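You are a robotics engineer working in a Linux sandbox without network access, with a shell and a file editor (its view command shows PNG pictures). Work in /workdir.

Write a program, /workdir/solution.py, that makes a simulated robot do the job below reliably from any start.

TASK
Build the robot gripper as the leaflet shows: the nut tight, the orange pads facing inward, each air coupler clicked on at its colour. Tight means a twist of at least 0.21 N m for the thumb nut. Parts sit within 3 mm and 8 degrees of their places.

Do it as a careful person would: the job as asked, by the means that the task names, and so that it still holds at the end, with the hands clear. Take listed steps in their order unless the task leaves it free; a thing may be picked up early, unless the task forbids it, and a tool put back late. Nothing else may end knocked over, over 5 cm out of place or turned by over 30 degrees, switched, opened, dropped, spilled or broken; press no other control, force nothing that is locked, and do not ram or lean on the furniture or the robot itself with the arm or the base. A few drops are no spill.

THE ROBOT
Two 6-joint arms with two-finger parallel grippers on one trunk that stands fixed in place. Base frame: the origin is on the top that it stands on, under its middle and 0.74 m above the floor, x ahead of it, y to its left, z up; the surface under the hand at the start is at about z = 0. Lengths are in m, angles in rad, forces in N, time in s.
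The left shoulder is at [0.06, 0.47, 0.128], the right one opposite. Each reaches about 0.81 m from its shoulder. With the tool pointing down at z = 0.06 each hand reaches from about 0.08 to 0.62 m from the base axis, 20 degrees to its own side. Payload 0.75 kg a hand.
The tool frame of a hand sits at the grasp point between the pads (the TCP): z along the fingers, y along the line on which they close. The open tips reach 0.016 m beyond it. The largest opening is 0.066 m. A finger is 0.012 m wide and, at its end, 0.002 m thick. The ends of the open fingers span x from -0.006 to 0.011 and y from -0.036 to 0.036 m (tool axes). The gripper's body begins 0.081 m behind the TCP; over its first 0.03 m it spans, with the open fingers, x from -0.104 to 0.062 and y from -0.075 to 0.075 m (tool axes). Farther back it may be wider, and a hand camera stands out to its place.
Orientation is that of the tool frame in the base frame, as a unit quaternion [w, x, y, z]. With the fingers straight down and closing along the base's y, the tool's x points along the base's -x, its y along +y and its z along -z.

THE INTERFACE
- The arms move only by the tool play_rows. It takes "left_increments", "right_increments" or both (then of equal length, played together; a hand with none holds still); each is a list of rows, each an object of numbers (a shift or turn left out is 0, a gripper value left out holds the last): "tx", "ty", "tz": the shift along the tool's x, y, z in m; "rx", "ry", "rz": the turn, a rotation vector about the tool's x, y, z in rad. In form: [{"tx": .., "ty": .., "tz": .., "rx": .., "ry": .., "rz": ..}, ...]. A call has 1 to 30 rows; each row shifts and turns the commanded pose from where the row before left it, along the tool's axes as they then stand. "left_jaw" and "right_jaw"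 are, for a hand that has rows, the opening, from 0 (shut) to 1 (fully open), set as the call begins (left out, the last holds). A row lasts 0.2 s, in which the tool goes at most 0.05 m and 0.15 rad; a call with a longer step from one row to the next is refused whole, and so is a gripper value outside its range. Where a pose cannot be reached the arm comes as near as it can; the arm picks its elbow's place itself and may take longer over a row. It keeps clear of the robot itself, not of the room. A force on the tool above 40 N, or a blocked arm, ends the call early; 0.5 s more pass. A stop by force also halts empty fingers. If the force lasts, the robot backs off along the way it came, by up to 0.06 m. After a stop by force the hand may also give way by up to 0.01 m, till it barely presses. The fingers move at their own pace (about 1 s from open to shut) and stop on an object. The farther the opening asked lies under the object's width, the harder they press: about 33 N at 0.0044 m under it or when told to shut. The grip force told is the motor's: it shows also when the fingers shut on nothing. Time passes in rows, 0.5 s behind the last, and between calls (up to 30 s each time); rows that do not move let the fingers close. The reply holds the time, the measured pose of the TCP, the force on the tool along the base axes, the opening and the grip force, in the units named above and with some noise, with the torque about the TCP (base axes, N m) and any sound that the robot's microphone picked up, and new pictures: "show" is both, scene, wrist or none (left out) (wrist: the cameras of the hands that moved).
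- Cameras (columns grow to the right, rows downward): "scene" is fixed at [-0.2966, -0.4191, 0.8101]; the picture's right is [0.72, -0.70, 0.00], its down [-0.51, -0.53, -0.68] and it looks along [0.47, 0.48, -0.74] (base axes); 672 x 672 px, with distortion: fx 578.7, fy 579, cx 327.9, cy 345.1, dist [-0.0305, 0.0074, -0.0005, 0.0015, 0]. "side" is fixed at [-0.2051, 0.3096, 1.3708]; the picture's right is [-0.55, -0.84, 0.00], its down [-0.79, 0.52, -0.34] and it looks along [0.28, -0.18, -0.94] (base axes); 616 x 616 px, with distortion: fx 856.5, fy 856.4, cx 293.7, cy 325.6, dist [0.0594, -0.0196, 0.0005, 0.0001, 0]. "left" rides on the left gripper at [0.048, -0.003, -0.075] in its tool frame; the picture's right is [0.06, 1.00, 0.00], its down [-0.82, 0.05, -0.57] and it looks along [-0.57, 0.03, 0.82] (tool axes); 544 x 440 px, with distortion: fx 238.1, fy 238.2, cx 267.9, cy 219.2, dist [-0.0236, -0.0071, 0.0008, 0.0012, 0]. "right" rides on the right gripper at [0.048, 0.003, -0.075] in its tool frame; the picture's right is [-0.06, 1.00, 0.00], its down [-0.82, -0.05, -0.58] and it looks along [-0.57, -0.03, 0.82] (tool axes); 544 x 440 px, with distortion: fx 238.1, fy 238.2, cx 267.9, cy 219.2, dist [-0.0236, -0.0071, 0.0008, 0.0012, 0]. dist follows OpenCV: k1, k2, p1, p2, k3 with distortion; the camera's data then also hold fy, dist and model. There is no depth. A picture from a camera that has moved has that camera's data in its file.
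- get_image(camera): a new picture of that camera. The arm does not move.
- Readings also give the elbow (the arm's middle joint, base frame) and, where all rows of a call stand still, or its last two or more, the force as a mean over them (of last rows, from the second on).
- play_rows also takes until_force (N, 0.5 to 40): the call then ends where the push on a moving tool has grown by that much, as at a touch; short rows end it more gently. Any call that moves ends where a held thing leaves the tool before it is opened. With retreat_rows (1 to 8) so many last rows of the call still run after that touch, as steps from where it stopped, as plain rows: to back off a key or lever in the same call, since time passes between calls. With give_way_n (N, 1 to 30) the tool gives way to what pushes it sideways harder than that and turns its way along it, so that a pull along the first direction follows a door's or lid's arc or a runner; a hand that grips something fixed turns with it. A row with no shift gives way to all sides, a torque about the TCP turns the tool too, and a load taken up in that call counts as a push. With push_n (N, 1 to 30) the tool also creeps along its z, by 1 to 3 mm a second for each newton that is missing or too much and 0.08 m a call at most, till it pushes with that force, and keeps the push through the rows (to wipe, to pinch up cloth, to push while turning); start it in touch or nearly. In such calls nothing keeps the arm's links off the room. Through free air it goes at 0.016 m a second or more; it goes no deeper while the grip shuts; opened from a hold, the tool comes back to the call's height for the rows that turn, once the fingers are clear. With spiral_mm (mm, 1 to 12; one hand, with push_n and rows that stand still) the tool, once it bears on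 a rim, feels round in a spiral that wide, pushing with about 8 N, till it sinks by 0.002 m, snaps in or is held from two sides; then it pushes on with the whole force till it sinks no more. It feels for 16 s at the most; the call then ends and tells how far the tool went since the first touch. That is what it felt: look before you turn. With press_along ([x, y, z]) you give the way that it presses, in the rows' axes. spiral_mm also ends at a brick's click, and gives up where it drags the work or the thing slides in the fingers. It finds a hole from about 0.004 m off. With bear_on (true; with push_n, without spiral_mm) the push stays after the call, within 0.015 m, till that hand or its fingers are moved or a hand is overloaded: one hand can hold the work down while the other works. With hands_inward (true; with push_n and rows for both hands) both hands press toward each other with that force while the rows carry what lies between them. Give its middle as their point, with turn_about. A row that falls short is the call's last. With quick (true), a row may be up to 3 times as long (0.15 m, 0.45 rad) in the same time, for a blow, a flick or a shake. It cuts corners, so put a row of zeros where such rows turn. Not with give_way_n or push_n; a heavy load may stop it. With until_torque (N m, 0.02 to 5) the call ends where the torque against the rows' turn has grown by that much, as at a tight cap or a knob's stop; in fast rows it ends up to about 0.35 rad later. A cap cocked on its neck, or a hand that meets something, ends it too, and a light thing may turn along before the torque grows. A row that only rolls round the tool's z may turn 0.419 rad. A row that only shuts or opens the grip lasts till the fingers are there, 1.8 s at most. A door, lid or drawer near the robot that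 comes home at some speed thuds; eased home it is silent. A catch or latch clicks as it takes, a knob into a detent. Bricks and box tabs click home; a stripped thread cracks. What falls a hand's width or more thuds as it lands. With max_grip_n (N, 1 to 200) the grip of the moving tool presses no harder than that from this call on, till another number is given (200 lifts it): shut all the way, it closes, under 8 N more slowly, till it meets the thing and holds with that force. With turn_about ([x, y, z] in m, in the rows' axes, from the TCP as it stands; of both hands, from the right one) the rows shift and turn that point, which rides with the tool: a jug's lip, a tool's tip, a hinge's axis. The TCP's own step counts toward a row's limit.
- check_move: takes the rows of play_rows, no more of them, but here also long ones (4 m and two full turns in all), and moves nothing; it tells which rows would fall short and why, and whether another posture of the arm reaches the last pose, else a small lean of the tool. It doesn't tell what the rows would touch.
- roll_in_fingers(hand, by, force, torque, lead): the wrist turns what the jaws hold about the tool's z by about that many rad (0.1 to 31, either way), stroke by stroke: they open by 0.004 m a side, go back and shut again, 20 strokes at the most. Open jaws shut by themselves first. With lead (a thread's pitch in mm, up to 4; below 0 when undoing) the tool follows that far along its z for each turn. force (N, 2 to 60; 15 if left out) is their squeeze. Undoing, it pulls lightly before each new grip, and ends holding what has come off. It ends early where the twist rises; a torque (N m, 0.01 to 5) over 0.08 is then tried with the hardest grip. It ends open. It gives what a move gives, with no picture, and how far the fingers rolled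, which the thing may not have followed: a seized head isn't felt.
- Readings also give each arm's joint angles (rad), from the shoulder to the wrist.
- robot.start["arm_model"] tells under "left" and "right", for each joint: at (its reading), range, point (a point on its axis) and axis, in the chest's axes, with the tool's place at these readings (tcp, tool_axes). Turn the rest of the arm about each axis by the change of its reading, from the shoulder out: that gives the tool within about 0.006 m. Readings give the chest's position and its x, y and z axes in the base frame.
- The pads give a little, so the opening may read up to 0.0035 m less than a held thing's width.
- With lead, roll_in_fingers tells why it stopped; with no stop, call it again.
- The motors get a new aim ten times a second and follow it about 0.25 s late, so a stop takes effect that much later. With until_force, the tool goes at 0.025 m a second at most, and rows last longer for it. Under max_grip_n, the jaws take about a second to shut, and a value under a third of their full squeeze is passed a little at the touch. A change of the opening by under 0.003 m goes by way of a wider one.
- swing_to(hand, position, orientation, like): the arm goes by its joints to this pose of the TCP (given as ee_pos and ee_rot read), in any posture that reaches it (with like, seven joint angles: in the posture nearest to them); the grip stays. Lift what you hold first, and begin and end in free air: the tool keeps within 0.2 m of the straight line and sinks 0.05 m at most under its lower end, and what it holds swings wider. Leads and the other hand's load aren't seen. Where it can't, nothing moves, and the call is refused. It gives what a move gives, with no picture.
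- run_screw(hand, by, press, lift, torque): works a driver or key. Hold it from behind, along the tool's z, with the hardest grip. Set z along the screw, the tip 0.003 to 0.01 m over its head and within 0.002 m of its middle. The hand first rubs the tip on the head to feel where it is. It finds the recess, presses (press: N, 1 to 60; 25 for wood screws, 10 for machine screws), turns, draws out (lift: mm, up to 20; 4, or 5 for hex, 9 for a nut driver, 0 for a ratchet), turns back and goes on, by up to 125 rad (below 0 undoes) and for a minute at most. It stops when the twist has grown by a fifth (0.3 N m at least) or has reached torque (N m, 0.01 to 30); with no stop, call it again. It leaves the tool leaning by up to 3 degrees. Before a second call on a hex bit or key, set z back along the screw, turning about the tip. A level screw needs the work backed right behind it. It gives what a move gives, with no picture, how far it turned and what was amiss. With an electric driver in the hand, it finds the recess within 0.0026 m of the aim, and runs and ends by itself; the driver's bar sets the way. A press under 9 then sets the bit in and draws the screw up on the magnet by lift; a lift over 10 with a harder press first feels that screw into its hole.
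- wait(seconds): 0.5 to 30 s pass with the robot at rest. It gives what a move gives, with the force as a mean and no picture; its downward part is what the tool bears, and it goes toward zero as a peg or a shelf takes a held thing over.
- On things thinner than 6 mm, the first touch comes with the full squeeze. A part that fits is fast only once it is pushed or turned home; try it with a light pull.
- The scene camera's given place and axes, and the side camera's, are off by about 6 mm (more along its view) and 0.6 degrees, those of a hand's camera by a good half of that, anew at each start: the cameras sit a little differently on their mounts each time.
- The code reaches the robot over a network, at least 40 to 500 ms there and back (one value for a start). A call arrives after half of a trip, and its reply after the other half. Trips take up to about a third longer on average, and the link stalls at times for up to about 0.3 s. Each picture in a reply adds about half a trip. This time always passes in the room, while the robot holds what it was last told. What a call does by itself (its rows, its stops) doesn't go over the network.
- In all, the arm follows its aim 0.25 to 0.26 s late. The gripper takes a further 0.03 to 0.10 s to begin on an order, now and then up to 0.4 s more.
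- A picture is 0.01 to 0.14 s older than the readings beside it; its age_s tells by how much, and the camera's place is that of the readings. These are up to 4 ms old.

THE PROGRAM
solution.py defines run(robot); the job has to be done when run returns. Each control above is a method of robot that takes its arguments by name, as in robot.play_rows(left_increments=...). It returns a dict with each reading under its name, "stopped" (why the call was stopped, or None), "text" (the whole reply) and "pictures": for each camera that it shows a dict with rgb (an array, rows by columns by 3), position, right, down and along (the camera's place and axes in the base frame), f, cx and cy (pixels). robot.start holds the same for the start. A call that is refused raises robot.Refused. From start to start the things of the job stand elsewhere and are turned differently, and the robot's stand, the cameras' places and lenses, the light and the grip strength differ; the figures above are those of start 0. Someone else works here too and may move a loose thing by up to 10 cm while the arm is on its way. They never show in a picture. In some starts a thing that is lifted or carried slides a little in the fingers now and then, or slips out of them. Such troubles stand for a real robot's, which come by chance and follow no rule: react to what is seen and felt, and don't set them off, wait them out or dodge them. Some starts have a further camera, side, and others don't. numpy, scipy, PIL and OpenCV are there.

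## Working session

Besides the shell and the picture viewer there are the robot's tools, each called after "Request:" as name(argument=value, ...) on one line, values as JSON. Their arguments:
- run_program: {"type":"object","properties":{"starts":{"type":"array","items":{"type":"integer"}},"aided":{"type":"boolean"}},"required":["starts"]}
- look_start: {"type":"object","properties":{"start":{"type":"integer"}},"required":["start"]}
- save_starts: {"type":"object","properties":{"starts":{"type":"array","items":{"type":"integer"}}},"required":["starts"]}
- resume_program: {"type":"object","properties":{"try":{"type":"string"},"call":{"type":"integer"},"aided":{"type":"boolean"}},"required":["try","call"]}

Start 0 reads:
time_s: 0.0
left_ee_pos: [0.3492, 0.0482, 0.2257]
left_ee_rot: [-0.007, 0.004, 1.0, 0.011]
left_contact_force: [0.1, -0.6, 1.3]
left_torque: [0.02, 0.0, -0.01]
left_width: 0.0661
left_grip_force: 0.1
left_joint angles: [0.969, 0.672, 0.0, 0.56, 0.002, 1.934, 0.962]
left_elbow: [0.192, 0.278, 0.3261]
right_ee_pos: [0.3193, -0.2703, 0.2754]
right_ee_rot: [-0.008, -0.001, 1.0, -0.006]
right_contact_force: [0.6, 0.0, -0.6]
right_torque: [0.01, -0.02, 0.01]
right_width: 0.0661
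right_grip_force: 0.0
right_joint angles: [0.656, -0.082, 0.0, 1.51, 0.0, 1.737, 0.653]
right_elbow: [0.0871, -0.4489, 0.4322]
chest position: [-0.0002, 0.0, 0.1279]
chest axes: [[1.0, -0.0002, 0.0], [0.0002, 1.0, 0.0], [0.0, 0.0, 1.0]]
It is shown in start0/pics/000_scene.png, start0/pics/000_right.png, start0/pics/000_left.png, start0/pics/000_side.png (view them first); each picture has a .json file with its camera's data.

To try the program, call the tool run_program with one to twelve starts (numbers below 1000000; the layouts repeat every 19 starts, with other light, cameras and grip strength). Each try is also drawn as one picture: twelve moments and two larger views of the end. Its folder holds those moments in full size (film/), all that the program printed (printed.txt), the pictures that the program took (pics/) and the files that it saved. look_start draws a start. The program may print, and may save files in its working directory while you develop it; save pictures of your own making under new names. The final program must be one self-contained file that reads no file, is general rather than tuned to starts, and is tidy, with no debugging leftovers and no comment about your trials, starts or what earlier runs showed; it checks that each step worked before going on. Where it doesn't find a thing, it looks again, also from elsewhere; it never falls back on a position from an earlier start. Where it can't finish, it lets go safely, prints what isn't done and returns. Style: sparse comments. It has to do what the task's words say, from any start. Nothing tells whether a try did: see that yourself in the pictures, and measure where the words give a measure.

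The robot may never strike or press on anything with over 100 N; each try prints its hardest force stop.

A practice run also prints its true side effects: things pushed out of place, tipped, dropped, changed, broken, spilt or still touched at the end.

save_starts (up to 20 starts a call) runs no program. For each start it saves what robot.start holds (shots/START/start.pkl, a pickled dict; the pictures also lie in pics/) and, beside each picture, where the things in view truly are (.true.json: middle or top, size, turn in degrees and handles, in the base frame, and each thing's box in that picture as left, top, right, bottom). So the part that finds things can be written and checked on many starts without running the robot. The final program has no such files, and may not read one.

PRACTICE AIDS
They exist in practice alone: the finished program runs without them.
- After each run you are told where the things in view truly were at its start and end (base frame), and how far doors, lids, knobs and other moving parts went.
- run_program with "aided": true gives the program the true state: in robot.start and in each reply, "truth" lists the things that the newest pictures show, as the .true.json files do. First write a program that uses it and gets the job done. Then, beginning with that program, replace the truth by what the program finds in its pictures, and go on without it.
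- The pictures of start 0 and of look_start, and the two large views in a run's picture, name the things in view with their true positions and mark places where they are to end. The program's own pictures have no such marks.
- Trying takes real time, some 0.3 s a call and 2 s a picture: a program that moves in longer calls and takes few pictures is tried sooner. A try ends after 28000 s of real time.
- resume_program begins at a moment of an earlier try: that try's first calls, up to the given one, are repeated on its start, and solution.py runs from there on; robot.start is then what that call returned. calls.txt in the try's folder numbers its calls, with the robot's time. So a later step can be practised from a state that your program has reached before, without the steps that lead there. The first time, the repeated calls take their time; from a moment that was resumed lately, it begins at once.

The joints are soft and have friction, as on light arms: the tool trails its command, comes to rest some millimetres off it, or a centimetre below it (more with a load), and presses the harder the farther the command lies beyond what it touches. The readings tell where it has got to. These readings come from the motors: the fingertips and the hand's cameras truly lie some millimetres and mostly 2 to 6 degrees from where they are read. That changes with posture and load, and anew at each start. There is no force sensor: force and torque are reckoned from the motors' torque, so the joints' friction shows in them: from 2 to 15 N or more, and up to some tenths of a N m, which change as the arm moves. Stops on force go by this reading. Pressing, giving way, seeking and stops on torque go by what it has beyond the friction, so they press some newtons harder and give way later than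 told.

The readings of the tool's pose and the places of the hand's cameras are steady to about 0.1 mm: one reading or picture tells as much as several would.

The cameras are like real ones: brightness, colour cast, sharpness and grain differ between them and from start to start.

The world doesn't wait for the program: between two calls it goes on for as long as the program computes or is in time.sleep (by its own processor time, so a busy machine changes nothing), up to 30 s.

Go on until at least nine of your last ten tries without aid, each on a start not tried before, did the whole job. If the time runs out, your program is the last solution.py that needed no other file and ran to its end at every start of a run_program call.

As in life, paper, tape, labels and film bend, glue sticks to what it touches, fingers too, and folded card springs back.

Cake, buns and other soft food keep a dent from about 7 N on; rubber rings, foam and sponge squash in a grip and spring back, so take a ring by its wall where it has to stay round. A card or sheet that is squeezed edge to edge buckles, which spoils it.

```bash
cd /workdir; ls -laR . | head -50; cat start0/pics/*.json; nproc; free -g; python3 -V; pip list 2>/dev/null
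```

```text
.:
total 16
drwxr-xr-x  4 agent agent 4096 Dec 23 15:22 .
drwxr-xr-x 22 root  root  4096 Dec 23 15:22 ..
drwxr-xr-x  2 agent agent 4096 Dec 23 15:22 pics
drwxr-xr-x  3 agent agent 4096 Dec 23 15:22 start0

./pics:
total 8
drwxr-xr-x 2 agent agent 4096 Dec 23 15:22 .
drwxr-xr-x 4 agent agent 4096 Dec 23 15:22 ..

./start0:
total 12
drwxr-xr-x 3 agent agent 4096 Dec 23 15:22 .
drwxr-xr-x 4 agent agent 4096 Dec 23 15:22 ..
drwxr-xr-x 2 agent agent 4096 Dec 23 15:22 pics

./start0/pics:
total 1784
drwxr-xr-x 2 agent agent   4096 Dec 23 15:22 .
drwxr-xr-x 3 agent agent   4096 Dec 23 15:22 ..
-rw-r--r-- 1 agent agent    275 Jan  1  1970 000_left.json
-rw-r--r-- 1 agent agent 306939 Jan  1  1970 000_left.png
-rw-r--r-- 1 agent agent    279 Jan  1  1970 000_right.json
-rw-r--r-- 1 agent agent 313233 Jan  1  1970 000_right.png
-rw-r--r-- 1 agent agent    277 Jan  1  1970 000_scene.json
-rw-r--r-- 1 agent agent 710872 Jan  1  1970 000_scene.png
-rw-r--r-- 1 agent agent    278 Jan  1  1970 000_side.json
-rw-r--r-- 1 agent agent 464567 Jan  1  1970 000_side.png
{"position": [0.3021, 0.0447, 0.3007], "right": [-0.0515, 0.9984, 0.02], "down": [0.8251, 0.0313, 0.5642], "along": [0.5627, 0.0456, -0.8254], "f": 238.1, "cx": 267.9, "cy": 219.2, "fy": 238.2, "dist": [-0.0236, -0.0071, 0.0008, 0.0012, 0], "model": "radial", "age_s": 0.036}{"position": [0.273, -0.2658, 0.3498], "right": [0.0579, 0.9983, -0.0138], "down": [0.8256, -0.0402, 0.5628], "along": [0.5612, -0.0439, -0.8265], "f": 238.1, "cx": 267.9, "cy": 219.2, "fy": 238.2, "dist": [-0.0236, -0.0071, 0.0008, 0.0012, 0], "model": "radial", "age_s": 0.019}{"position": [-0.2966, -0.4191, 0.8101], "right": [0.7167, -0.6974, 0.0], "down": [-0.514, -0.5281, -0.676], "along": [0.4714, 0.4844, -0.7369], "f": 578.7, "cx": 327.9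, "cy": 345.1, "fy": 579.0, "dist": [-0.0305, 0.0074, -0.0005, 0.0015, 0], "model": "radial", "age_s": 0.091}{"position": [-0.2051, 0.3096, 1.3708], "right": [-0.5484, -0.8362, 0.0], "down": [-0.7874, 0.5164, -0.3367], "along": [0.2815, -0.1847, -0.9416], "f": 856.5, "cx": 293.7, "cy": 325.6, "fy": 856.4, "dist": [0.0594, -0.0196, 0.0005, 0.0001, 0], "model": "radial", "age_s": 0.103}2
               total        used        free      shared  buff/cache   available
Mem:               3           0           3           0           0           3
Swap:              0           0           0
Python 3.13.15
```

View /workdir/start0/pics/000_scene.png

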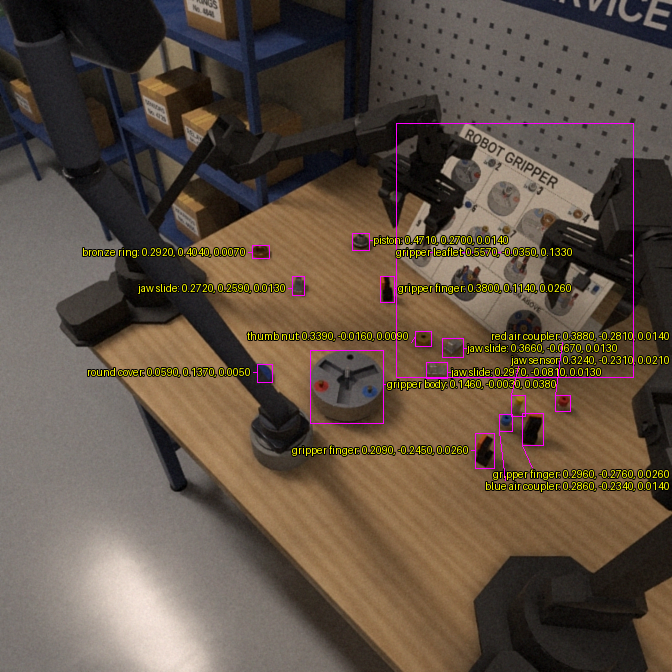

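View /workdir/start0/pics/000_right.png

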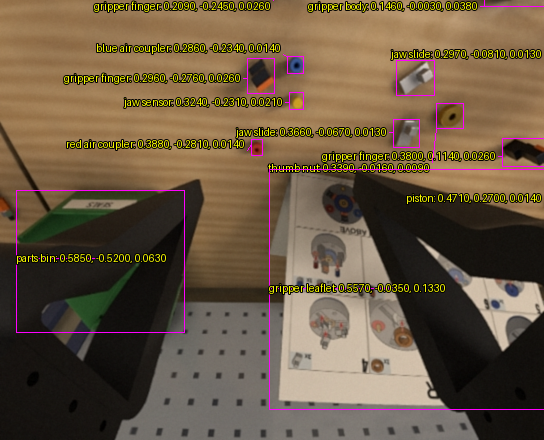

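View /workdir/start0/pics/000_left.png

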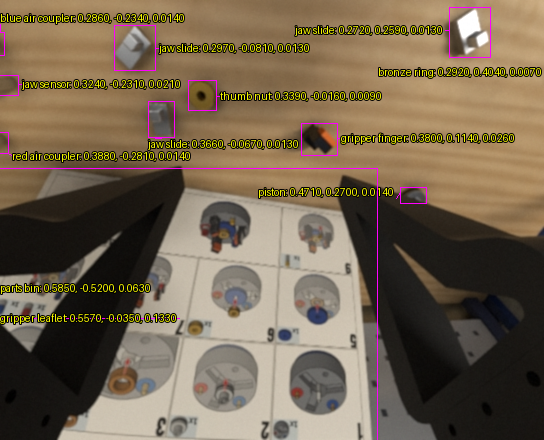

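View /workdir/start0/pics/000_side.png

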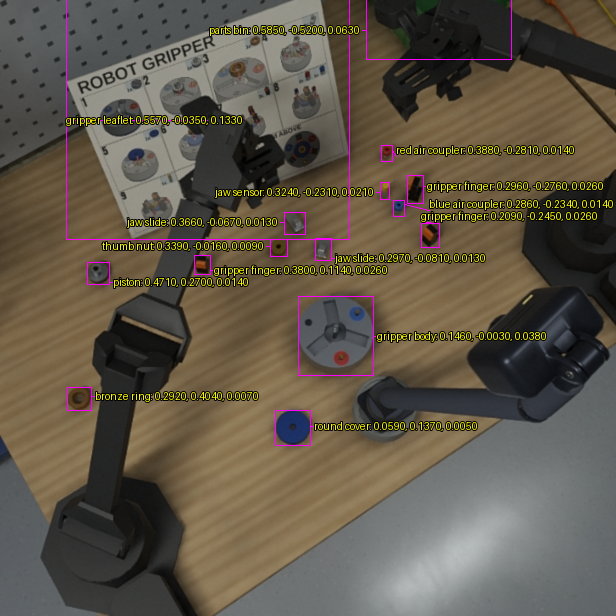

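Request:
save_starts(starts=[0,1,2,3,4,5,6,7,8,9,10,11,12,13,14,15,16,17,18])

```text
shots/0: start.pkl, pics/000_scene.true.json, pics/000_right.true.json, pics/000_left.true.json, pics/000_side.true.json
shots/1: start.pkl, pics/000_scene.true.json, pics/000_right.true.json, pics/000_left.true.json, pics/000_side.true.json
shots/2: start.pkl, pics/000_scene.true.json, pics/000_right.true.json, pics/000_left.true.json, pics/000_side.true.json
shots/3: start.pkl, pics/000_scene.true.json, pics/000_right.true.json, pics/000_left.true.json, pics/000_side.true.json
shots/4: start.pkl, pics/000_scene.true.json, pics/000_right.true.json, pics/000_left.true.json, pics/000_side.true.json
shots/5: start.pkl, pics/000_scene.true.json, pics/000_right.true.json, pics/000_left.true.json, pics/000_side.true.json
shots/6: start.pkl, pics/000_scene.true.json, pics/000_right.true.json, pics/000_left.true.json, pics/000_side.true.json
shots/7: start.pkl, pics/000_scene.true.json, pics/000_right.true.json, pics/000_left.true.json, pics/000_side.true.json
shots/8: start.pkl, pics/000_scene.true.json, pics/000_right.true.json, pics/000_left.true.json, pics/000_side.true.json
shots/9: start.pkl, pics/000_scene.true.json, pics/000_right.true.json, pics/000_left.true.json, pics/000_side.true.json
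shots/10: start.pkl, pics/000_scene.true.json, pics/000_right.true.json, pics/000_left.true.json, pics/000_side.true.json
shots/11: start.pkl, pics/000_scene.true.json, pics/000_right.true.json, pics/000_left.true.json, pics/000_side.true.json
shots/12: start.pkl, pics/000_scene.true.json, pics/000_right.true.json, pics/000_left.true.json, pics/000_side.true.json
shots/13: start.pkl, pics/000_scene.true.json, pics/000_right.true.json, pics/000_left.true.json, pics/000_side.true.json
shots/14: start.pkl, pics/000_scene.true.json, pics/000_right.true.json, pics/000_left.true.json, pics/000_side.true.json
shots/15: start.pkl, pics/000_scene.true.json, pics/000_right.true.json, pics/000_left.true.json, pics/000_side.true.json
shots/16: start.pkl, pics/000_scene.true.json, pics/000_right.true.json, pics/000_left.true.json, pics/000_side.true.json
shots/17: start.pkl, pics/000_scene.true.json, pics/000_right.true.json, pics/000_left.true.json, pics/000_side.true.json
shots/18: start.pkl, pics/000_scene.true.json, pics/000_right.true.json, pics/000_left.true.json, pics/000_side.true.json
```

```bash
cd /workdir; ls -R shots | head -40; python3 -c "
import numpy, scipy, cv2, PIL; print(numpy.__version__, scipy.__version__, cv2.__version__, PIL.__version__)"; python3 -m pip list 2>/dev/null; which gcc g++ cc
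```

```text
shots:
0
1
10
11
12
13
14
15
16
17
18
2
3
4
5
6
7
8
9

shots/0:
pics
start.pkl

shots/0/pics:
000_left.json
000_left.png
000_left.true.json
000_right.json
000_right.png
000_right.true.json
000_scene.json
000_scene.png
000_scene.true.json
000_side.json
000_side.png
000_side.true.json

shots/1:
2.3.5 1.16.1 4.12.0 12.3.0which: no gcc in (/usr/local/sbin:/usr/local/bin:/usr/sbin:/usr/bin:/sbin:/bin)
which: no g++ in (/usr/local/sbin:/usr/local/bin:/usr/sbin:/usr/bin:/sbin:/bin)
which: no cc in (/usr/local/sbin:/usr/local/bin:/usr/sbin:/usr/bin:/sbin:/bin)
```

```bash
cd /workdir; cat shots/0/pics/000_scene.true.json; echo; python3 -c "
import pickle, pprint
s=pickle.load(open('shots/0/start.pkl','rb'))
for k,v in s.items():
    if k=='pictures':
        for c,p in v.items(): print(c,{a:(b if a!='rgb' else b.shape) for a,b in p.items()})
    else: print(k, ':'); pprint.pprint(v, width=200)
"
```

```text
{"time_s": 0.0, "things": [{"name": "gripper body", "centre": [0.146, -0.003, 0.038], "size": [0.124, 0.124, 0.076], "yaw": 127.0, "tilt": 0, "foot_top_z": [0.0, 0.076], "box": [310, 350, 383, 423]}, {"name": "piston", "centre": [0.471, 0.27, 0.014], "size": [0.036, 0.036, 0.027], "yaw": 48.0, "tilt": 0, "foot_top_z": [0.0, 0.027], "box": [352, 233, 369, 250]}, {"name": "bronze ring", "centre": [0.292, 0.404, 0.007], "size": [0.036, 0.036, 0.013], "yaw": 103.0, "tilt": 0, "foot_top_z": [0.0, 0.013], "box": [252, 245, 269, 258]}, {"name": "jaw slide", "centre": [0.297, -0.081, 0.013], "size": [0.036, 0.02, 0.026], "yaw": 131.0, "tilt": 0, "foot_top_z": [0.0, 0.026], "box": [426, 362, 447, 378]}, {"name": "gripper finger", "centre": [0.38, 0.114, 0.026], "size": [0.025, 0.02, 0.052], "yaw": -41.0, "tilt": 0, "foot_top_z": [0.0, 0.053], "box": [380, 276, 394, 302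]}, {"name": "jaw slide", "centre": [0.272, 0.259, 0.013], "size": [0.036, 0.02, 0.026], "yaw": 38.0, "tilt": 0, "foot_top_z": [0.0, 0.026], "box": [292, 276, 304, 295]}, {"name": "gripper finger", "centre": [0.296, -0.276, 0.026], "size": [0.025, 0.02, 0.052], "yaw": -144.0, "tilt": 0, "foot_top_z": [0.0, 0.053], "box": [522, 413, 543, 445]}, {"name": "jaw slide", "centre": [0.366, -0.067, 0.013], "size": [0.036, 0.02, 0.026], "yaw": 179.0, "tilt": 0, "foot_top_z": [0.0, 0.026], "box": [442, 338, 463, 357]}, {"name": "gripper finger", "centre": [0.209, -0.245, 0.026], "size": [0.025, 0.02, 0.052], "yaw": -82.0, "tilt": 0, "foot_top_z": [0.0, 0.053], "box": [475, 433, 494, 468]}, {"name": "round cover", "centre": [0.059, 0.137, 0.005], "size": [0.056, 0.056, 0.01], "yaw": 64.0, "tilt": 0, "foot_top_z": [0.0, 0.01], "box": [257, 364, 272, 382]}, {"name": "jaw sensor", "centre": [0.324, -0.231, 0.021], "size": [0.012, 0.012, 0.042], "yaw": -15.0, "tilt": 0, "foot_top_z": [0.0, 0.042], "box": [511, 395, 525, 416]}, {"name": "thumb nut", "centre": [0.339, -0.016, 0.009], "size": [0.028, 0.028, 0.017], "yaw": 171.0, "tilt": 0, "foot_top_z": [0.0, 0.017], "box": [415, 331, 431, 346]}, {"name": "blue air coupler", "centre": [0.286, -0.234, 0.014], "size": [0.016, 0.016, 0.027], "yaw": 113.0, "tilt": 0, "foot_top_z": [0.0, 0.027], "box": [499, 414, 512, 431]}, {"name": "red air coupler", "centre": [0.388, -0.281, 0.014], "size": [0.016, 0.016, 0.027], "yaw": -67.0, "tilt": 0, "foot_top_z": [0.0, 0.027], "box": [555, 395, 570, 411]}, {"name": "gripper leaflet", "centre": [0.557, -0.035, 0.133], "size": [0.42, 0.193, 0.265], "yaw": -100.0, "tilt": 0, "foot_top_z": [0.0, 0.265], "box": [396, 123, 633, 377]}, {"name": "parts bin", "centre": [0.585, -0.52, 0.063], "size": [0.15, 0.235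, 0.125], "yaw": -90.0, "tilt": 0, "foot_top_z": [0.0, 0.125], "handles": [[0.47, -0.52, 0.065]]}]}
stopped :
None
text :
('time_s: 0.0\n'
 'left_ee_pos: [0.3492, 0.0482, 0.2257]\n'
 'left_ee_rot: [-0.007, 0.004, 1.0, 0.011]\n'
 'left_contact_force: [0.1, -0.6, 1.3]\n'
 'left_torque: [0.02, 0.0, -0.01]\n'
 'left_width: 0.0661\n'
 'left_grip_force: 0.1\n'
 'left_joint angles: [0.969, 0.672, 0.0, 0.56, 0.002, 1.934, 0.962]\n'
 'left_elbow: [0.192, 0.278, 0.3261]\n'
 'right_ee_pos: [0.3193, -0.2703, 0.2754]\n'
 'right_ee_rot: [-0.008, -0.001, 1.0, -0.006]\n'
 'right_contact_force: [0.6, 0.0, -0.6]\n'
 'right_torque: [0.01, -0.02, 0.01]\n'
 'right_width: 0.0661\n'
 'right_grip_force: 0.0\n'
 'right_joint angles: [0.656, -0.082, 0.0, 1.51, 0.0, 1.737, 0.653]\n'
 'right_elbow: [0.0871, -0.4489, 0.4322]\n'
 'chest position: [-0.0002, 0.0, 0.1279]\n'
 'chest axes: [[1.0, -0.0002, 0.0], [0.0002, 1.0, 0.0], [0.0, 0.0, 1.0]]')
time_s :
0.0
left_ee_pos :
[0.3492, 0.0482, 0.2257]
left_ee_rot :
[-0.007, 0.004, 1.0, 0.011]
left_contact_force :
[0.1, -0.6, 1.3]
left_torque :
[0.02, 0.0, -0.01]
left_width :
0.0661
left_grip_force :
0.1
left_joint angles :
[0.969, 0.672, 0.0, 0.56, 0.002, 1.934, 0.962]
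left_elbow :
[0.192, 0.278, 0.3261]
right_ee_pos :
[0.3193, -0.2703, 0.2754]
right_ee_rot :
[-0.008, -0.001, 1.0, -0.006]
right_contact_force :
[0.6, 0.0, -0.6]
right_torque :
[0.01, -0.02, 0.01]
right_width :
0.0661
right_grip_force :
0.0
right_joint angles :
[0.656, -0.082, 0.0, 1.51, 0.0, 1.737, 0.653]
right_elbow :
[0.0871, -0.4489, 0.4322]
chest position :
[-0.0002, 0.0, 0.1279]
chest axes :
[[1.0, -0.0002, 0.0], [0.0002, 1.0, 0.0], [0.0, 0.0, 1.0]]
scene {'position': array([-0.2966, -0.4191,  0.8101]), 'right': array([ 0.7167, -0.6974,  0.    ]), 'down': array([-0.514 , -0.5281, -0.676 ]), 'along': array([ 0.4714,  0.4844, -0.7369]), 'f': 578.7, 'cx': 327.9, 'cy': 345.1, 'fy': 579.0, 'dist': array([-0.0305,  0.0074, -0.0005,  0.0015,  0.    ]), 'model': 'radial', 'age_s': 0.091, 'rgb': (672, 672, 3)}
right {'position': array([ 0.273 , -0.2658,  0.3498]), 'right': array([ 0.0579,  0.9983, -0.0138]), 'down': array([ 0.8256, -0.0402,  0.5628]), 'along': array([ 0.5612, -0.0439, -0.8265]), 'f': 238.1, 'cx': 267.9, 'cy': 219.2, 'fy': 238.2, 'dist': array([-0.0236, -0.0071,  0.0008,  0.0012,  0.    ]), 'model': 'radial', 'age_s': 0.019, 'rgb': (440, 544, 3)}
left {'position': array([0.3021, 0.0447, 0.3007]), 'right': array([-0.0515,  0.9984,  0.02  ]), 'down': array([0.8251, 0.0313, 0.5642]), 'along': array([ 0.5627,  0.0456, -0.8254]), 'f': 238.1, 'cx': 267.9, 'cy': 219.2, 'fy': 238.2, 'dist': array([-0.0236, -0.0071,  0.0008,  0.0012,  0.    ]), 'model': 'radial', 'age_s': 0.036, 'rgb': (440, 544, 3)}
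side {'position': array([-0.2051,  0.3096,  1.3708]), 'right': array([-0.5484, -0.8362,  0.    ]), 'down': array([-0.7874,  0.5164, -0.3367]), 'along': array([ 0.2815, -0.1847, -0.9416]), 'f': 856.5, 'cx': 293.7, 'cy': 325.6, 'fy': 856.4, 'dist': array([ 0.0594, -0.0196,  0.0005,  0.0001,  0.    ]), 'model': 'radial', 'age_s': 0.103, 'rgb': (616, 616, 3)}
arm_model :
{'left': {'at': [0.96918, 0.67178, 0.0, 0.5606, 0.00105, 1.93417, 0.96133],
          'axis': [[0.0, 0.0, -1.0], [0.8244, 0.566, 0.0], [0.0, 0.0, 0.0], [0.8244, 0.566, 0.0], [-0.5339, 0.7777, -0.3319], [0.8246, 0.5657, -0.0009], [0.015, -0.0202, 0.9997]],
          'point': [[0.06, 0.47, -0.048], [0.06, 0.47, 0.0], [0.06, 0.47, 0.0], [0.1921, 0.2776, 0.1978], [0.2988, 0.1221, 0.2642], [0.3522, 0.0443, 0.2973], [0.3507, 0.0465, 0.1926]],
          'range': [[-3.05433, 3.05433], [-1.81514, 1.22173], [0.0, 0.0], [0.03491, 3.10669], [-3.05433, 3.05433], [-1.8326, 2.19911], [-3.05433, 3.05433]],
          'slides': [False, False, False, False, False, False, False],
          'tcp': [0.3493, 0.0484, 0.0977],
          'tool_axes': [[-0.9999, 0.0073, 0.0143], [0.0076, 0.9998, 0.0201], [-0.0142, 0.0202, -0.9997]]},
 'right': {'at': [0.65659, -0.0829, 0.0, 1.50919, 0.00035, 1.73573, 0.65328],
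           'axis': [[0.0, 0.0, 1.0], [-0.6105, 0.792, 0.0], [0.0, 0.0, 0.0], [-0.6105, 0.792, 0.0], [0.7838, 0.6041, 0.144], [-0.6105, 0.792, 0.0003], [-0.0164, -0.0123, -0.9998]],
           'point': [[0.06, -0.47, -0.048], [0.06, -0.47, 0.0], [0.06, -0.47, 0.0], [0.0873, -0.4489, 0.3039], [0.2441, -0.3281, 0.3327], [0.3225, -0.2677, 0.3471], [0.3208, -0.269, 0.2424]],
           'range': [[-3.05433, 3.05433], [-1.81514, 1.22173], [0.0, 0.0], [0.03491, 3.10669], [-3.05433, 3.05433], [-1.8326, 2.19911], [-3.05433, 3.05433]],
           'slides': [False, False, False, False, False, False, False],
           'tcp': [0.3193, -0.2701, 0.1474],
           'tool_axes': [[-0.9999, -0.0025, 0.0156], [-0.0027, 0.9999, -0.0123], [-0.0156, -0.0123, -0.9998]]}}
```

```bash
cd /workdir; mkdir -p v; cat > mont.py <<'E'
import sys, cv2, numpy as np
def mont(files, out, cols=3, scale=1.0, labels=None):
    ims=[cv2.imread(f) if isinstance(f,str) else f for f in files]
    ims=[cv2.resize(i,None,fx=scale,fy=scale,interpolation=cv2.INTER_AREA if scale<1 else cv2.INTER_CUBIC) for i in ims]
    h=max(i.shape[0] for i in ims); w=max(i.shape[1] for i in ims)
    rows=(len(ims)+cols-1)//cols
    M=np.zeros((rows*h,cols*w,3),np.uint8)
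    for k,i in enumerate(ims):
        r,c=divmod(k,cols); M[r*h:r*h+i.shape[0],c*w:c*w+i.shape[1]]=i
        lab=labels[k] if labels else (files[k].split('/')[-1][:-4] if isinstance(files[k],str) else str(k))
        cv2.putText(M,lab,(c*w+3,r*h+14),cv2.FONT_HERSHEY_SIMPLEX,0.45,(0,255,255),1,cv2.LINE_AA)
    cv2.imwrite(out,M)
if __name__=='__main__':
    mont(sys.argv[4:],sys.argv[1],int(sys.argv[2]),float(sys.argv[3]))
E
python3 -c "
from mont import *
mont([f'shots/{i}/pics/000_scene.png' for i in range(1,10)],'v/a.png',3,0.9,[str(i) for i in range(1,10)])
mont([f'shots/{i}/pics/000_scene.png' for i in range(10,19)],'v/b.png',3,0.9,[str(i) for i in range(10,19)])
"
python3 - <<'E'
import json,pickle
for i in range(19):
    t=json.load(open(f'/workdir/shots/{i}/pics/000_scene.true.json'))['things']
    s=pickle.load(open(f'/workdir/shots/{i}/start.pkl','rb'))
    print(i, list(s['pictures']), s['pictures']['scene']['position'], s['pictures'].get('side',{}).get('position'), s['chest position'])
    print('   ', '; '.join(f"{x['name'].split()[-1][:5] if 'coupler' not in x['name'] else x['name'][:3]} {x['centre'][0]*1000:.0f},{x['centre'][1]*1000:.0f}" for x in t))
E
```

```text
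0 ['scene', 'right', 'left', 'side'] [-0.2966 -0.4191  0.8101] [-0.2051  0.3096  1.3708] [-0.0002, 0.0, 0.1279]
    body 146,-3; pisto 471,270; ring 292,404; slide 297,-81; finge 380,114; slide 272,259; finge 296,-276; slide 366,-67; finge 209,-245; cover 59,137; senso 324,-231; nut 339,-16; blu 286,-234; red 388,-281; leafl 557,-35; bin 585,-520
1 ['scene', 'right', 'left', 'side'] [-0.2284 -0.5121  1.1583] [ 0.313  -0.043   1.0542] [0.0001, -0.0, 0.1279]
    body 294,3; pisto 505,330; ring 176,60; slide 339,101; finge 319,-93; slide 380,307; finge 408,-293; slide 193,324; finge 191,-263; cover 292,195; senso 264,-171; nut 282,379; blu 395,-181; red 291,-357; leafl 565,39
2 ['scene', 'right', 'left', 'side'] [-0.2509 -0.4894  0.6954] [-0.1382  0.4222  1.3211] [0.0001, -0.0001, 0.1282]
    body 140,52; pisto 111,-88; ring 324,96; slide 262,-106; finge 216,-229; slide 372,39; finge 249,-179; slide 291,164; finge 363,-13; cover 389,408; senso 378,-246; nut 510,284; blu 203,-168; red 308,-295; leafl 528,-7
3 ['scene', 'right', 'left', 'side'] [-0.2071 -0.3177  0.8177] [-0.0853  0.0537  1.3328] [0.0002, -0.0001, 0.128]
    body 174,-47; pisto 106,321; ring 145,95; slide 305,256; finge 359,-171; slide 413,178; finge 348,-251; slide 370,-27; finge 435,75; cover 273,80; senso 427,-193; nut 322,-91; blu 258,-147; red 370,-292; leafl 609,27; bin 635,-470
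4 ['scene', 'right', 'left', 'side'] [-0.631  -1.0314  1.0089] [-0.1722 -0.0286  0.9599] [-0.0, -0.0, 0.1279]
    body 160,63; pisto 308,213; ring 71,-129; slide 306,37; finge 301,-33; slide 311,87; finge 344,-28; slide 216,248; finge 269,-118; cover 275,381; senso 335,-116; nut 218,189; blu 263,-195; red 167,-228; leafl 479,-48
5 ['scene', 'right', 'left', 'side'] [-0.4805 -0.6386  0.9948] [-0.0692  0.2447  1.0412] [-0.0, -0.0002, 0.1282]
    body 203,58; pisto 370,-37; ring 425,366; slide 189,224; finge 226,-132; slide 301,323; finge 295,-69; slide 362,189; finge 77,-127; cover 86,339; senso 169,-35; nut 253,241; blu 293,-245; red 51,-206; leafl 570,-8
6 ['scene', 'right', 'left', 'side'] [-0.4073  1.0191  1.2556] [0.1845 0.1743 1.0244] [-0.0001, -0.0001, 0.1279]
    body 311,30; pisto 173,151; ring 132,65; slide 438,367; finge 253,-274; slide 417,59; finge 341,-98; slide 199,-89; finge 114,-257; cover 313,238; senso 399,-186; nut 378,318; blu 194,-263; red 309,-254; leafl 595,-10
7 ['scene', 'right', 'left', 'side'] [-0.3996 -0.5185  0.718 ] [-0.1131  0.0365  1.0844] [0.0001, 0.0001, 0.1279]
    body 246,-42; pisto 172,83; ring 282,198; slide 79,-55; finge 251,-329; slide 101,351; finge 253,-175; slide 46,187; finge 341,-322; cover 329,390; senso 144,-107; nut 255,105; blu 198,-174; red 364,-243; leafl 456,19; bin 535,-470
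8 ['scene', 'right', 'left', 'side'] [-0.0777 -0.3444  0.8847] [-0.0983  0.2376  1.3466] [-0.0001, -0.0001, 0.128]
    body 176,-90; pisto 250,86; ring 202,215; slide 298,14; finge 86,57; slide 368,319; finge 308,-77; slide 229,417; finge 327,144; cover 339,219; senso 316,-123; nut 186,146; blu 163,-216; red 283,-282; leafl 565,2; bin 585,-520
9 ['scene', 'right', 'left', 'side'] [-0.0105  0.7722  1.1578] [0.4887 0.0881 1.4004] [0.0001, -0.0001, 0.1278]
    body 292,75; pisto 53,175; ring 314,379; slide 532,369; finge 171,111; slide 221,217; finge 282,-233; slide 290,438; finge 211,-89; cover 302,199; senso 125,-281; nut 460,422; blu 189,35; red 277,-287; leafl 554,35
10 ['scene', 'right', 'left', 'side'] [-0.1581 -0.4343  0.8105] [-0.1375 -0.1203  1.3437] [-0.0, 0.0, 0.128]
    body 359,-3; pisto 187,-57; ring 272,274; slide 285,147; finge 143,-337; slide 244,4; finge 203,-201; slide 462,364; finge 176,14; cover 342,354; senso 292,-141; nut 427,220; blu 315,-223; red 296,-266; leafl 595,-76
11 ['scene', 'right', 'left', 'side'] [-0.2906 -0.5626  0.641 ] [-0.0147  0.1789  1.0671] [0.0001, 0.0, 0.1279]
    body 183,-26; pisto 336,-90; ring 354,448; slide 255,172; finge 393,-296; slide 404,-14; finge 334,-238; slide 129,291; finge 325,104; cover 264,347; senso 247,-358; nut 276,105; blu 96,-153; red 222,-250; leafl 569,41
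12 ['scene', 'right', 'left', 'side'] [-0.3364 -0.8859  0.903 ] [-0.1316  0.2041  1.3556] [-0.0, -0.0002, 0.1279]
    body 355,-67; pisto 362,33; ring 577,257; slide 201,-5; finge 185,-169; slide 264,252; finge 216,-353; slide 195,173; finge 172,-237; cover 409,231; senso 408,-352; nut 312,148; blu 152,-62; red 267,-197; leafl 597,-163
13 ['scene', 'right', 'left', 'side'] [ 0.1689 -0.9826  0.8604] [-0.0137 -0.1534  1.0269] [0.0, -0.0, 0.128]
    body 181,-66; pisto 380,213; ring 190,178; slide 425,-69; finge 273,-223; slide 461,413; finge 321,-157; slide 351,27; finge 166,93; cover 347,-54; senso 425,-285; nut 248,354; blu 375,-233; red 181,-262; leafl 605,-83
14 ['scene', 'right', 'left', 'side'] [-0.9264  1.2002  1.5138] [0.0854 0.1811 1.0488] [-0.0001, -0.0001, 0.128]
    body 368,-91; pisto 354,35; ring 239,10; slide 106,198; finge 389,-293; slide 575,183; finge 321,-211; slide 512,205; finge 230,-172; cover 297,108; senso 369,-226; nut 309,345; blu 334,-334; red 219,-426; leafl 600,-89
15 ['scene', 'right', 'left', 'side'] [-0.5078 -0.7899  0.8232] [0.0563 0.0387 1.0683] [-0.0001, -0.0, 0.1279]
    body 239,-101; pisto 301,172; ring 433,227; slide 251,61; finge 209,-252; slide 391,309; finge 256,-234; slide 230,163; finge 340,-87; cover 255,334; senso 339,63; nut 355,236; blu 376,-382; red 284,-390; leafl 567,-111; bin 585,-520
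16 ['scene', 'right', 'left', 'side'] [-0.3432  0.4186  0.8068] [-0.0407 -0.1165  1.0627] [0.0, -0.0, 0.128]
    body 205,-25; pisto 420,-55; ring 338,0; slide 269,348; finge 132,-256; slide 292,96; finge 364,-147; slide 424,229; finge 353,115; cover 124,197; senso 530,-276; nut 374,349; blu 362,-278; red 287,-313; leafl 601,3
17 ['scene', 'right', 'left', 'side'] [-0.25    0.5943  0.6654] [-0.1736  0.2638  1.3495] [0.0001, 0.0, 0.128]
    body 222,-34; pisto 259,-248; ring 353,-128; slide 221,100; finge 466,-375; slide 416,46; finge 282,-152; slide 438,357; finge 413,-89; cover 323,253; senso 398,-198; nut 421,140; blu 308,-275; red 405,-353; leafl 606,-79; bin 635,-520
18 ['scene', 'right', 'left', 'side'] [ 0.6509 -0.5836  0.7812] [-0.0909  0.0247  1.4002] [0.0, 0.0001, 0.128]
    body 234,-21; pisto 360,254; ring 217,250; slide 289,161; finge 424,70; slide 379,-28; finge 193,88; slide 548,297; finge 222,-391; cover 203,332; senso 350,-265; nut 462,304; blu 353,-69; red 202,-291; leafl 606,54
```

View /workdir/v/a.png

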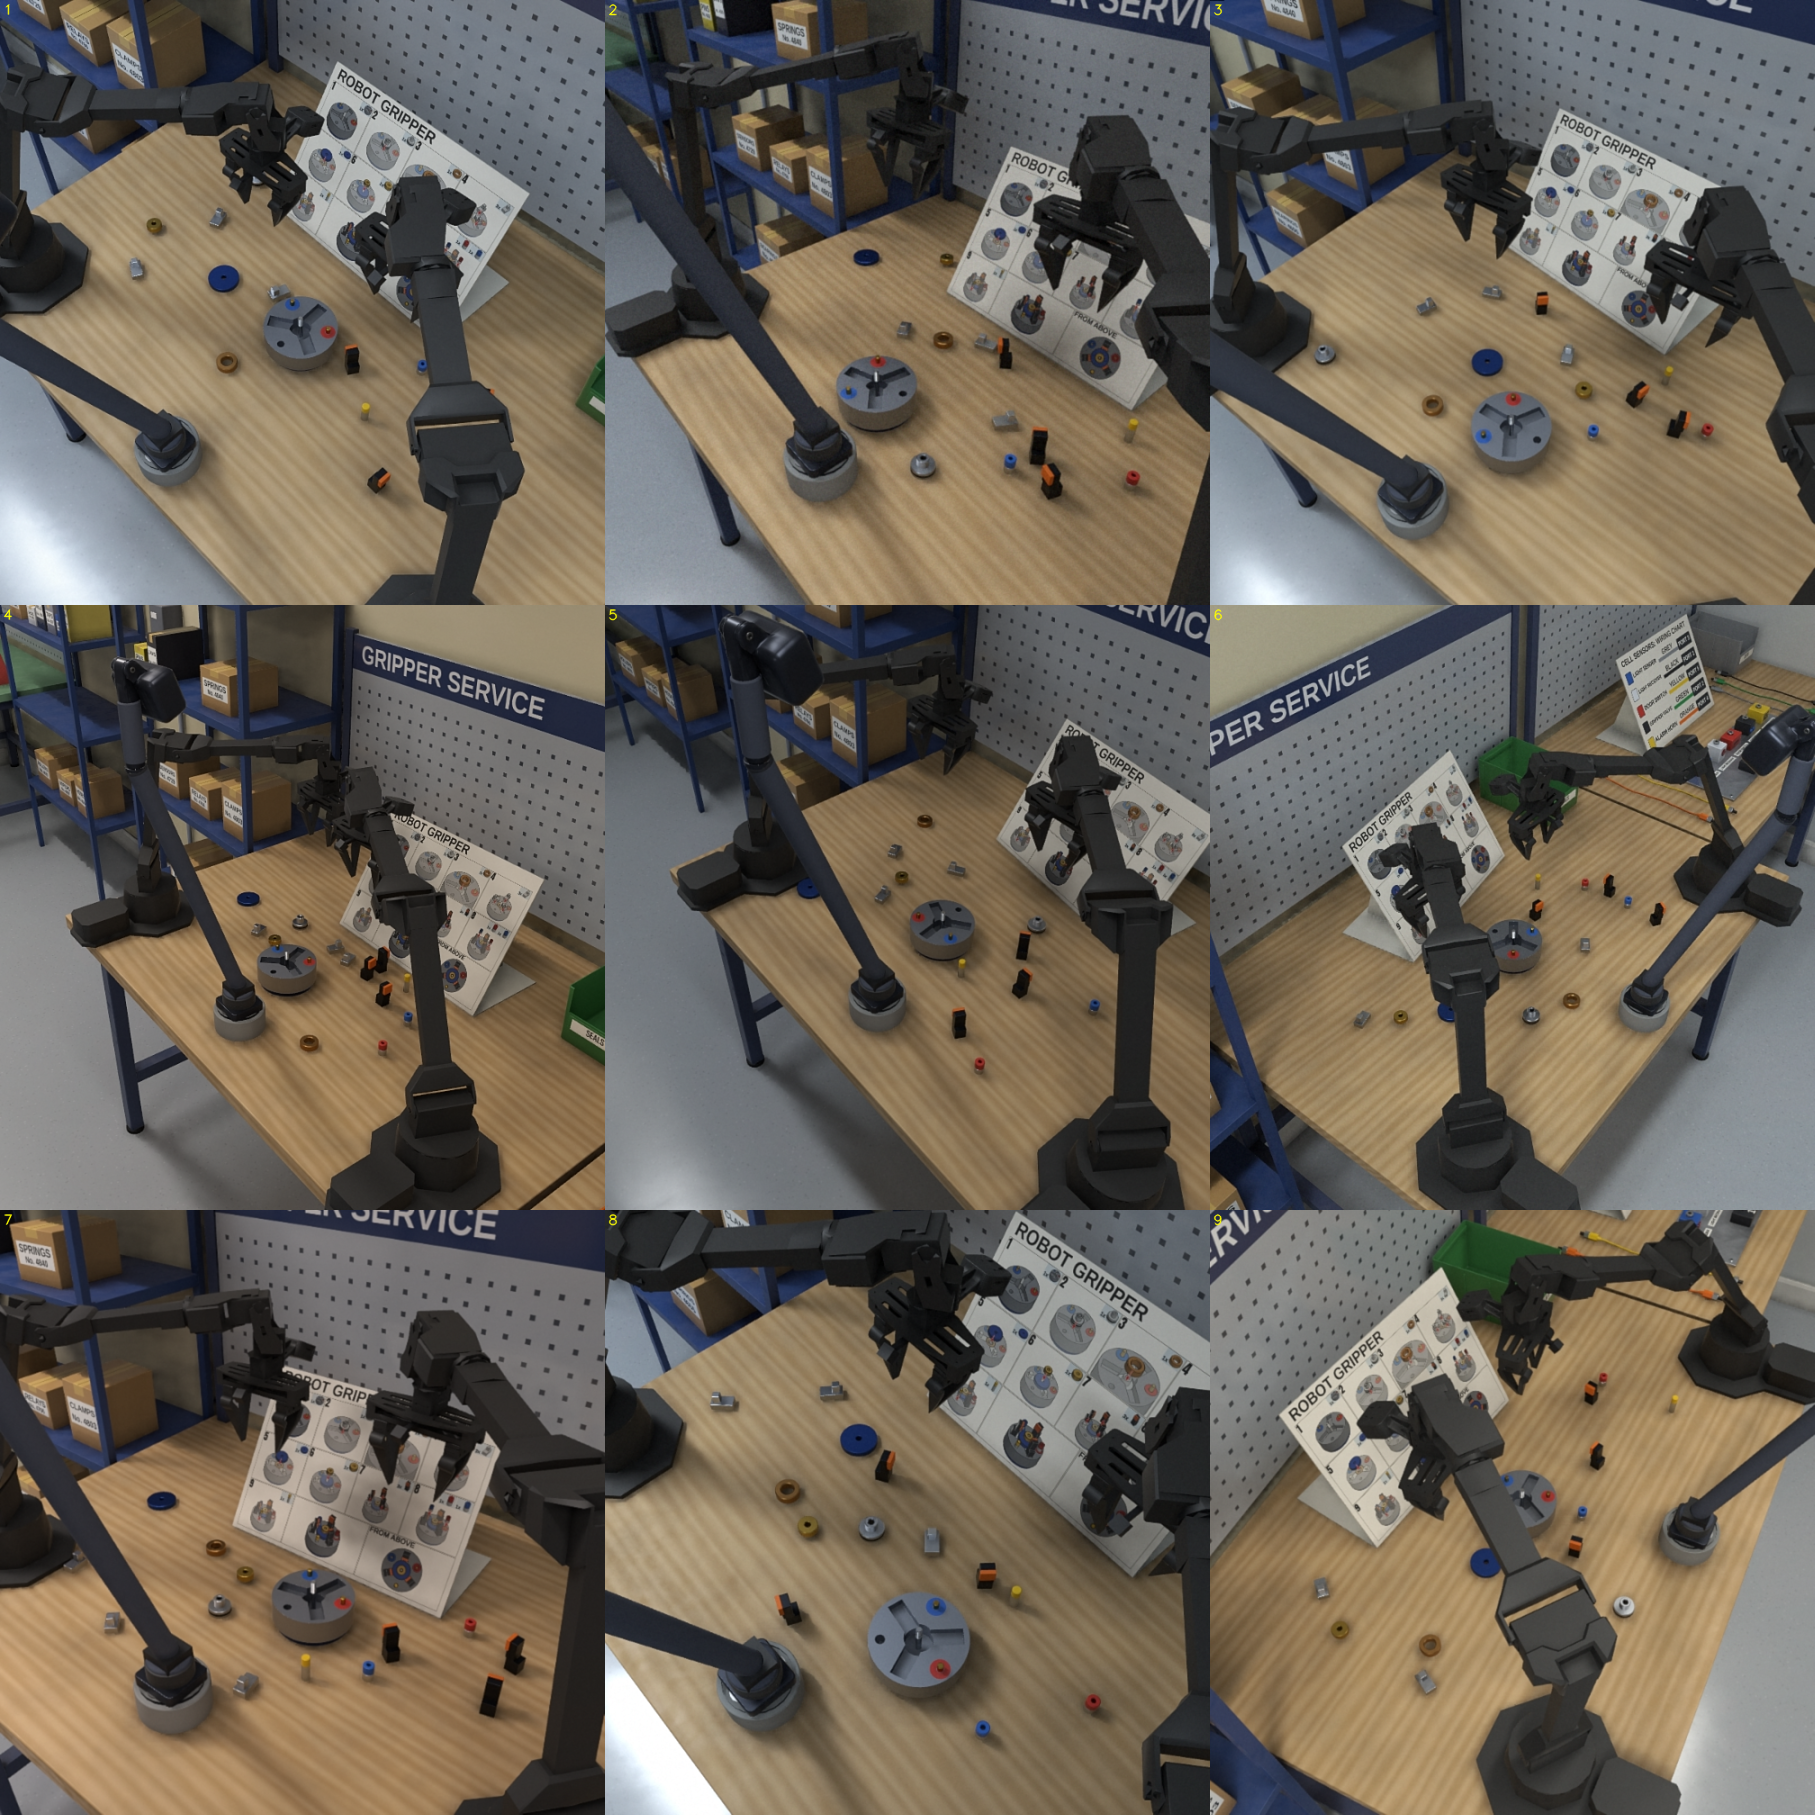

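```bash
cd /workdir; cat > solution.py <<'E'
import numpy as np, pickle, cv2
from scipy.spatial.transform import Rotation as Rot
def q2R(q): return Rot.from_quat([q[1],q[2],q[3],q[0]]).as_matrix()
def R2q(R):
    q=Rot.from_matrix(R).as_quat(); return [float(q[3]),float(q[0]),float(q[1]),float(q[2])]
DOWN=np.diag([-1.,1,-1])
def run(robot):
    s=robot.start
    print(s.keys())
    print(s.get('truth'))
    L=[t for t in s['truth'] if t['name']=='gripper leaflet'][0] if isinstance(s['truth'],list) else None
    c=np.array(L['centre']); yaw=np.radians(L['yaw']+90)
    Rz=Rot.from_rotvec([0,0,yaw]).as_matrix()
    for hand,ys in (('left',[0.13,0.04]),('right',[-0.04,-0.13])):
        for y in ys:
            for (x,z) in [(-0.06,0.15),(-0.10,0.075),(-0.15,0.0)]:
                R=Rz@Rot.from_rotvec([0,-0.45,0]).as_matrix()@DOWN
                p=c+Rz@np.array([x+0.0,y,z])
                try:
                    r=robot.swing_to(hand=hand,position=[float(v) for v in p],orientation=R2q(R))
                except robot.Refused as e:
                    print('refused',e); continue
                print(hand,p.round(4),r[hand+'_ee_pos'],np.degrees(Rot.from_matrix(R.T@q2R(r[hand+'_ee_rot'])).as_rotvec()).round(2))
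                r=robot.get_image(camera=hand)
        r=robot.swing_to(hand=hand,position=[0.3,0.3 if hand=='left' else -0.3,0.25],orientation=R2q(DOWN))
    print(r['text'])
    print(r.keys())
    robot.get_image(camera='side');robot.get_image(camera='scene')
E
```

```text
(no output)
```

Request:
run_program(starts=[3], aided=true)

```text
start 3: the program ran to its end; ended at 17 s after 22 calls; force stops 0; side effects: none; picture: runs/002_start3/film.png
truly, at the start (base frame, m): gripper body middle [0.174, -0.047, 0.038], turned 3.0 degrees; piston middle [0.106, 0.321, 0.014], turned 11.0 degrees; bronze ring middle [0.145, 0.095, 0.007], turned -135.0 degrees; jaw slide middle [0.305, 0.256, 0.013], turned -22.0 degrees; gripper finger middle [0.359, -0.171, 0.026], turned 75.0 degrees; jaw slide middle [0.413, 0.178, 0.013], turned -69.0 degrees; gripper finger middle [0.348, -0.251, 0.026], turned 107.0 degrees; jaw slide middle [0.37, -0.027, 0.013], turned 23.0 degrees; gripper finger middle [0.435, 0.075, 0.026], turned 44.0 degrees; round cover middle [0.273, 0.08, 0.005], turned 141.0 degrees; jaw sensor middle [0.427, -0.193, 0.021], turned -17.0 degrees; thumb nut middle [0.322, -0.091, 0.009], turned -144.0 degrees; blue air coupler middle [0.258, -0.147, 0.014], turned 131.0 degrees; red air coupler middle [0.37, -0.292, 0.014], turned 113.0 degrees; gripper leaflet middle [0.609, 0.027, 0.133], turned -99.0 degrees; parts bin middle [0.635, -0.47, 0.063], turned -90.0 degrees
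truly, at the end (base frame, m): gripper body middle [0.174, -0.047, 0.038], turned 3.0 degrees; piston middle [0.106, 0.321, 0.014], turned 11.0 degrees; bronze ring middle [0.145, 0.095, 0.007], turned -135.0 degrees; jaw slide middle [0.305, 0.256, 0.013], turned -22.0 degrees; gripper finger middle [0.359, -0.171, 0.026], turned 75.0 degrees; jaw slide middle [0.413, 0.178, 0.013], turned -69.0 degrees; gripper finger middle [0.348, -0.251, 0.026], turned 107.0 degrees; jaw slide middle [0.37, -0.027, 0.013], turned 23.0 degrees; gripper finger middle [0.435, 0.075, 0.026], turned 44.0 degrees; round cover middle [0.273, 0.08, 0.005], turned 141.0 degrees; jaw sensor middle [0.427, -0.193, 0.021], turned -17.0 degrees; thumb nut middle [0.322, -0.091, 0.009], turned -144.0 degrees; blue air coupler middle [0.258, -0.147, 0.014], turned 131.0 degrees; red air coupler middle [0.37, -0.292, 0.014], turned 113.0 degrees; parts bin middle [0.635, -0.47, 0.063], turned -90.0 degrees; gripper leaflet middle [0.609, 0.027, 0.133], turned -99.0 degrees
size': [0.028, 0.028, 0.017], 'yaw': -144.0, 'tilt': 0, 'foot_top_z': [0.0, 0.017]}, {'name': 'blue air coupler', 'centre': [0.258, -0.147, 0.014], 'size': [0.016, 0.016, 0.027], 'yaw': 131.0, 'tilt': 0, 'foot_top_z': [0.0, 0.027]}, {'name': 'red air coupler', 'centre': [0.37, -0.292, 0.014], 'size': [0.016, 0.016, 0.027], 'yaw': 113.0, 'tilt': 0, 'foot_top_z': [0.0, 0.027]}, {'name': 'gripper leaflet', 'centre': [0.609, 0.027, 0.133], 'size': [0.42, 0.193, 0.265], 'yaw': -99.0, 'tilt': 0, 'foot_top_z': [0.0, 0.265]}, {'name': 'parts bin', 'centre': [0.635, -0.47, 0.063], 'size': [0.15, 0.235, 0.125], 'yaw': -90.0, 'tilt': 0, 'foot_top_z': [0.0, 0.125], 'handles': [[0.52, -0.47, 0.065]]}]
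refused it found no way there; nothing moved
left [0.5306 0.171  0.208 ] [0.5272, 0.1727, 0.1959] [-0.47  1.72 -0.33]
left [0.4812 0.1789 0.133 ] [0.4819, 0.181, 0.1164] [-1.05  2.13  0.62]
refused it found no way there; nothing moved
left [0.5165 0.0822 0.208 ] [0.5168, 0.085, 0.1952] [-1.09  1.32 -0.31]
left [0.4671 0.09   0.133 ] [0.4684, 0.0924, 0.1126] [-1.59  1.94  0.39]
refused it found no way there; nothing moved
refused it found no way there; nothing moved
refused it found no way there; nothing moved
refused it found no way there; nothing moved
right [ 0.4899 -0.0858  0.208 ] [0.4883, -0.0877, 0.1955] [ 1.05  1.48 -0.8 ]
right [ 0.4405 -0.0779  0.133 ] [0.4401, -0.079, 0.1126] [ 1.96  1.17 -0.88]
time_s: 16.5
left_ee_pos: [0.3003, 0.2988, 0.2442]
left_ee_rot: [-0.007, 0.001, 1.0, 0.007]
left_contact_force: [1.5, -1.7, -0.3]
left_torque: [0.03, -0.07, 0.06]
left_width: 0.066
left_grip_force: 0.1
left_joint angles: [0.621, -0.199, 0.0, 1.735, -0.003, 1.623, 0.62]
left_elbow: [0.059, 0.4699, 0.4339]
right_ee_pos: [0.3018, -0.2977, 0.244]
right_ee_rot: [-0.005, 0.002, 1.0, -0.005]
right_contact_force: [2.0, 1.6, 1.2]
right_torque: [0.0, 0.0, -0.05]
right_width: 0.066
right_grip_force: 0.1
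right_joint angles: [0.62, -0.195, 0.0, 1.733, -0.002, 1.62, 0.623]
right_elbow: [0.06, -0.4701, 0.4339]
chest position: [0.0002, -0.0001, 0.128]
chest axes: [[1.0, -0.0001, 0.0], [0.0001, 1.0, 0.0], [0.0, 0.0, 1.0]]
dict_keys(['stopped', 'text', 'time_s', 'left_ee_pos', 'left_ee_rot', 'left_contact_force', 'left_torque', 'left_width', 'left_grip_force', 'left_joint angles', 'left_elbow', 'right_ee_pos', 'right_ee_rot', 'right_contact_force', 'right_torque', 'right_width', 'right_grip_force', 'right_joint angles', 'right_elbow', 'chest position', 'chest axes', 'truth', 'pictures'])
```

```bash
cd /workdir; ls -R runs/002_start3; cat runs/002_start3/calls.txt; python3 mont.py v/a.png 3 1.2 runs/002_start3/pics/*left.png runs/002_start3/pics/*right.png
```

```text
runs/002_start3:
calls.txt
film
film.png
pics
printed.txt
solution.py

runs/002_start3/film:
00_0s.png
01_0s.png
02_6s.png
03_6s.png
04_6s.png
05_13s.png
06_13s.png
07_17s.png
08_17s.png
09_17s.png
10_17s.png
11_17s.png

runs/002_start3/pics:
000_left.json
000_left.png
000_right.json
000_right.png
000_scene.json
000_scene.png
000_side.json
000_side.png
003_left.json
003_left.png
005_left.json
005_left.png
009_left.json
009_left.png
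011_left.json
011_left.png
019_right.json
019_right.png
021_right.json
021_right.png
023_side.json
023_side.png
024_scene.json
024_scene.png
1 1.7 s swing_to
2 1.9 s get_image
3 3.5 s swing_to
4 3.7 s get_image
5 5.9 s swing_to
6 6.2 s get_image
7 7.8 s swing_to
8 8.1 s get_image
9 9.9 s swing_to
10 12.6 s swing_to
11 12.8 s get_image
12 14.4 s swing_to
13 14.6 s get_image
14 16.5 s swing_to
15 16.7 s get_image
16 17.1 s get_image
```

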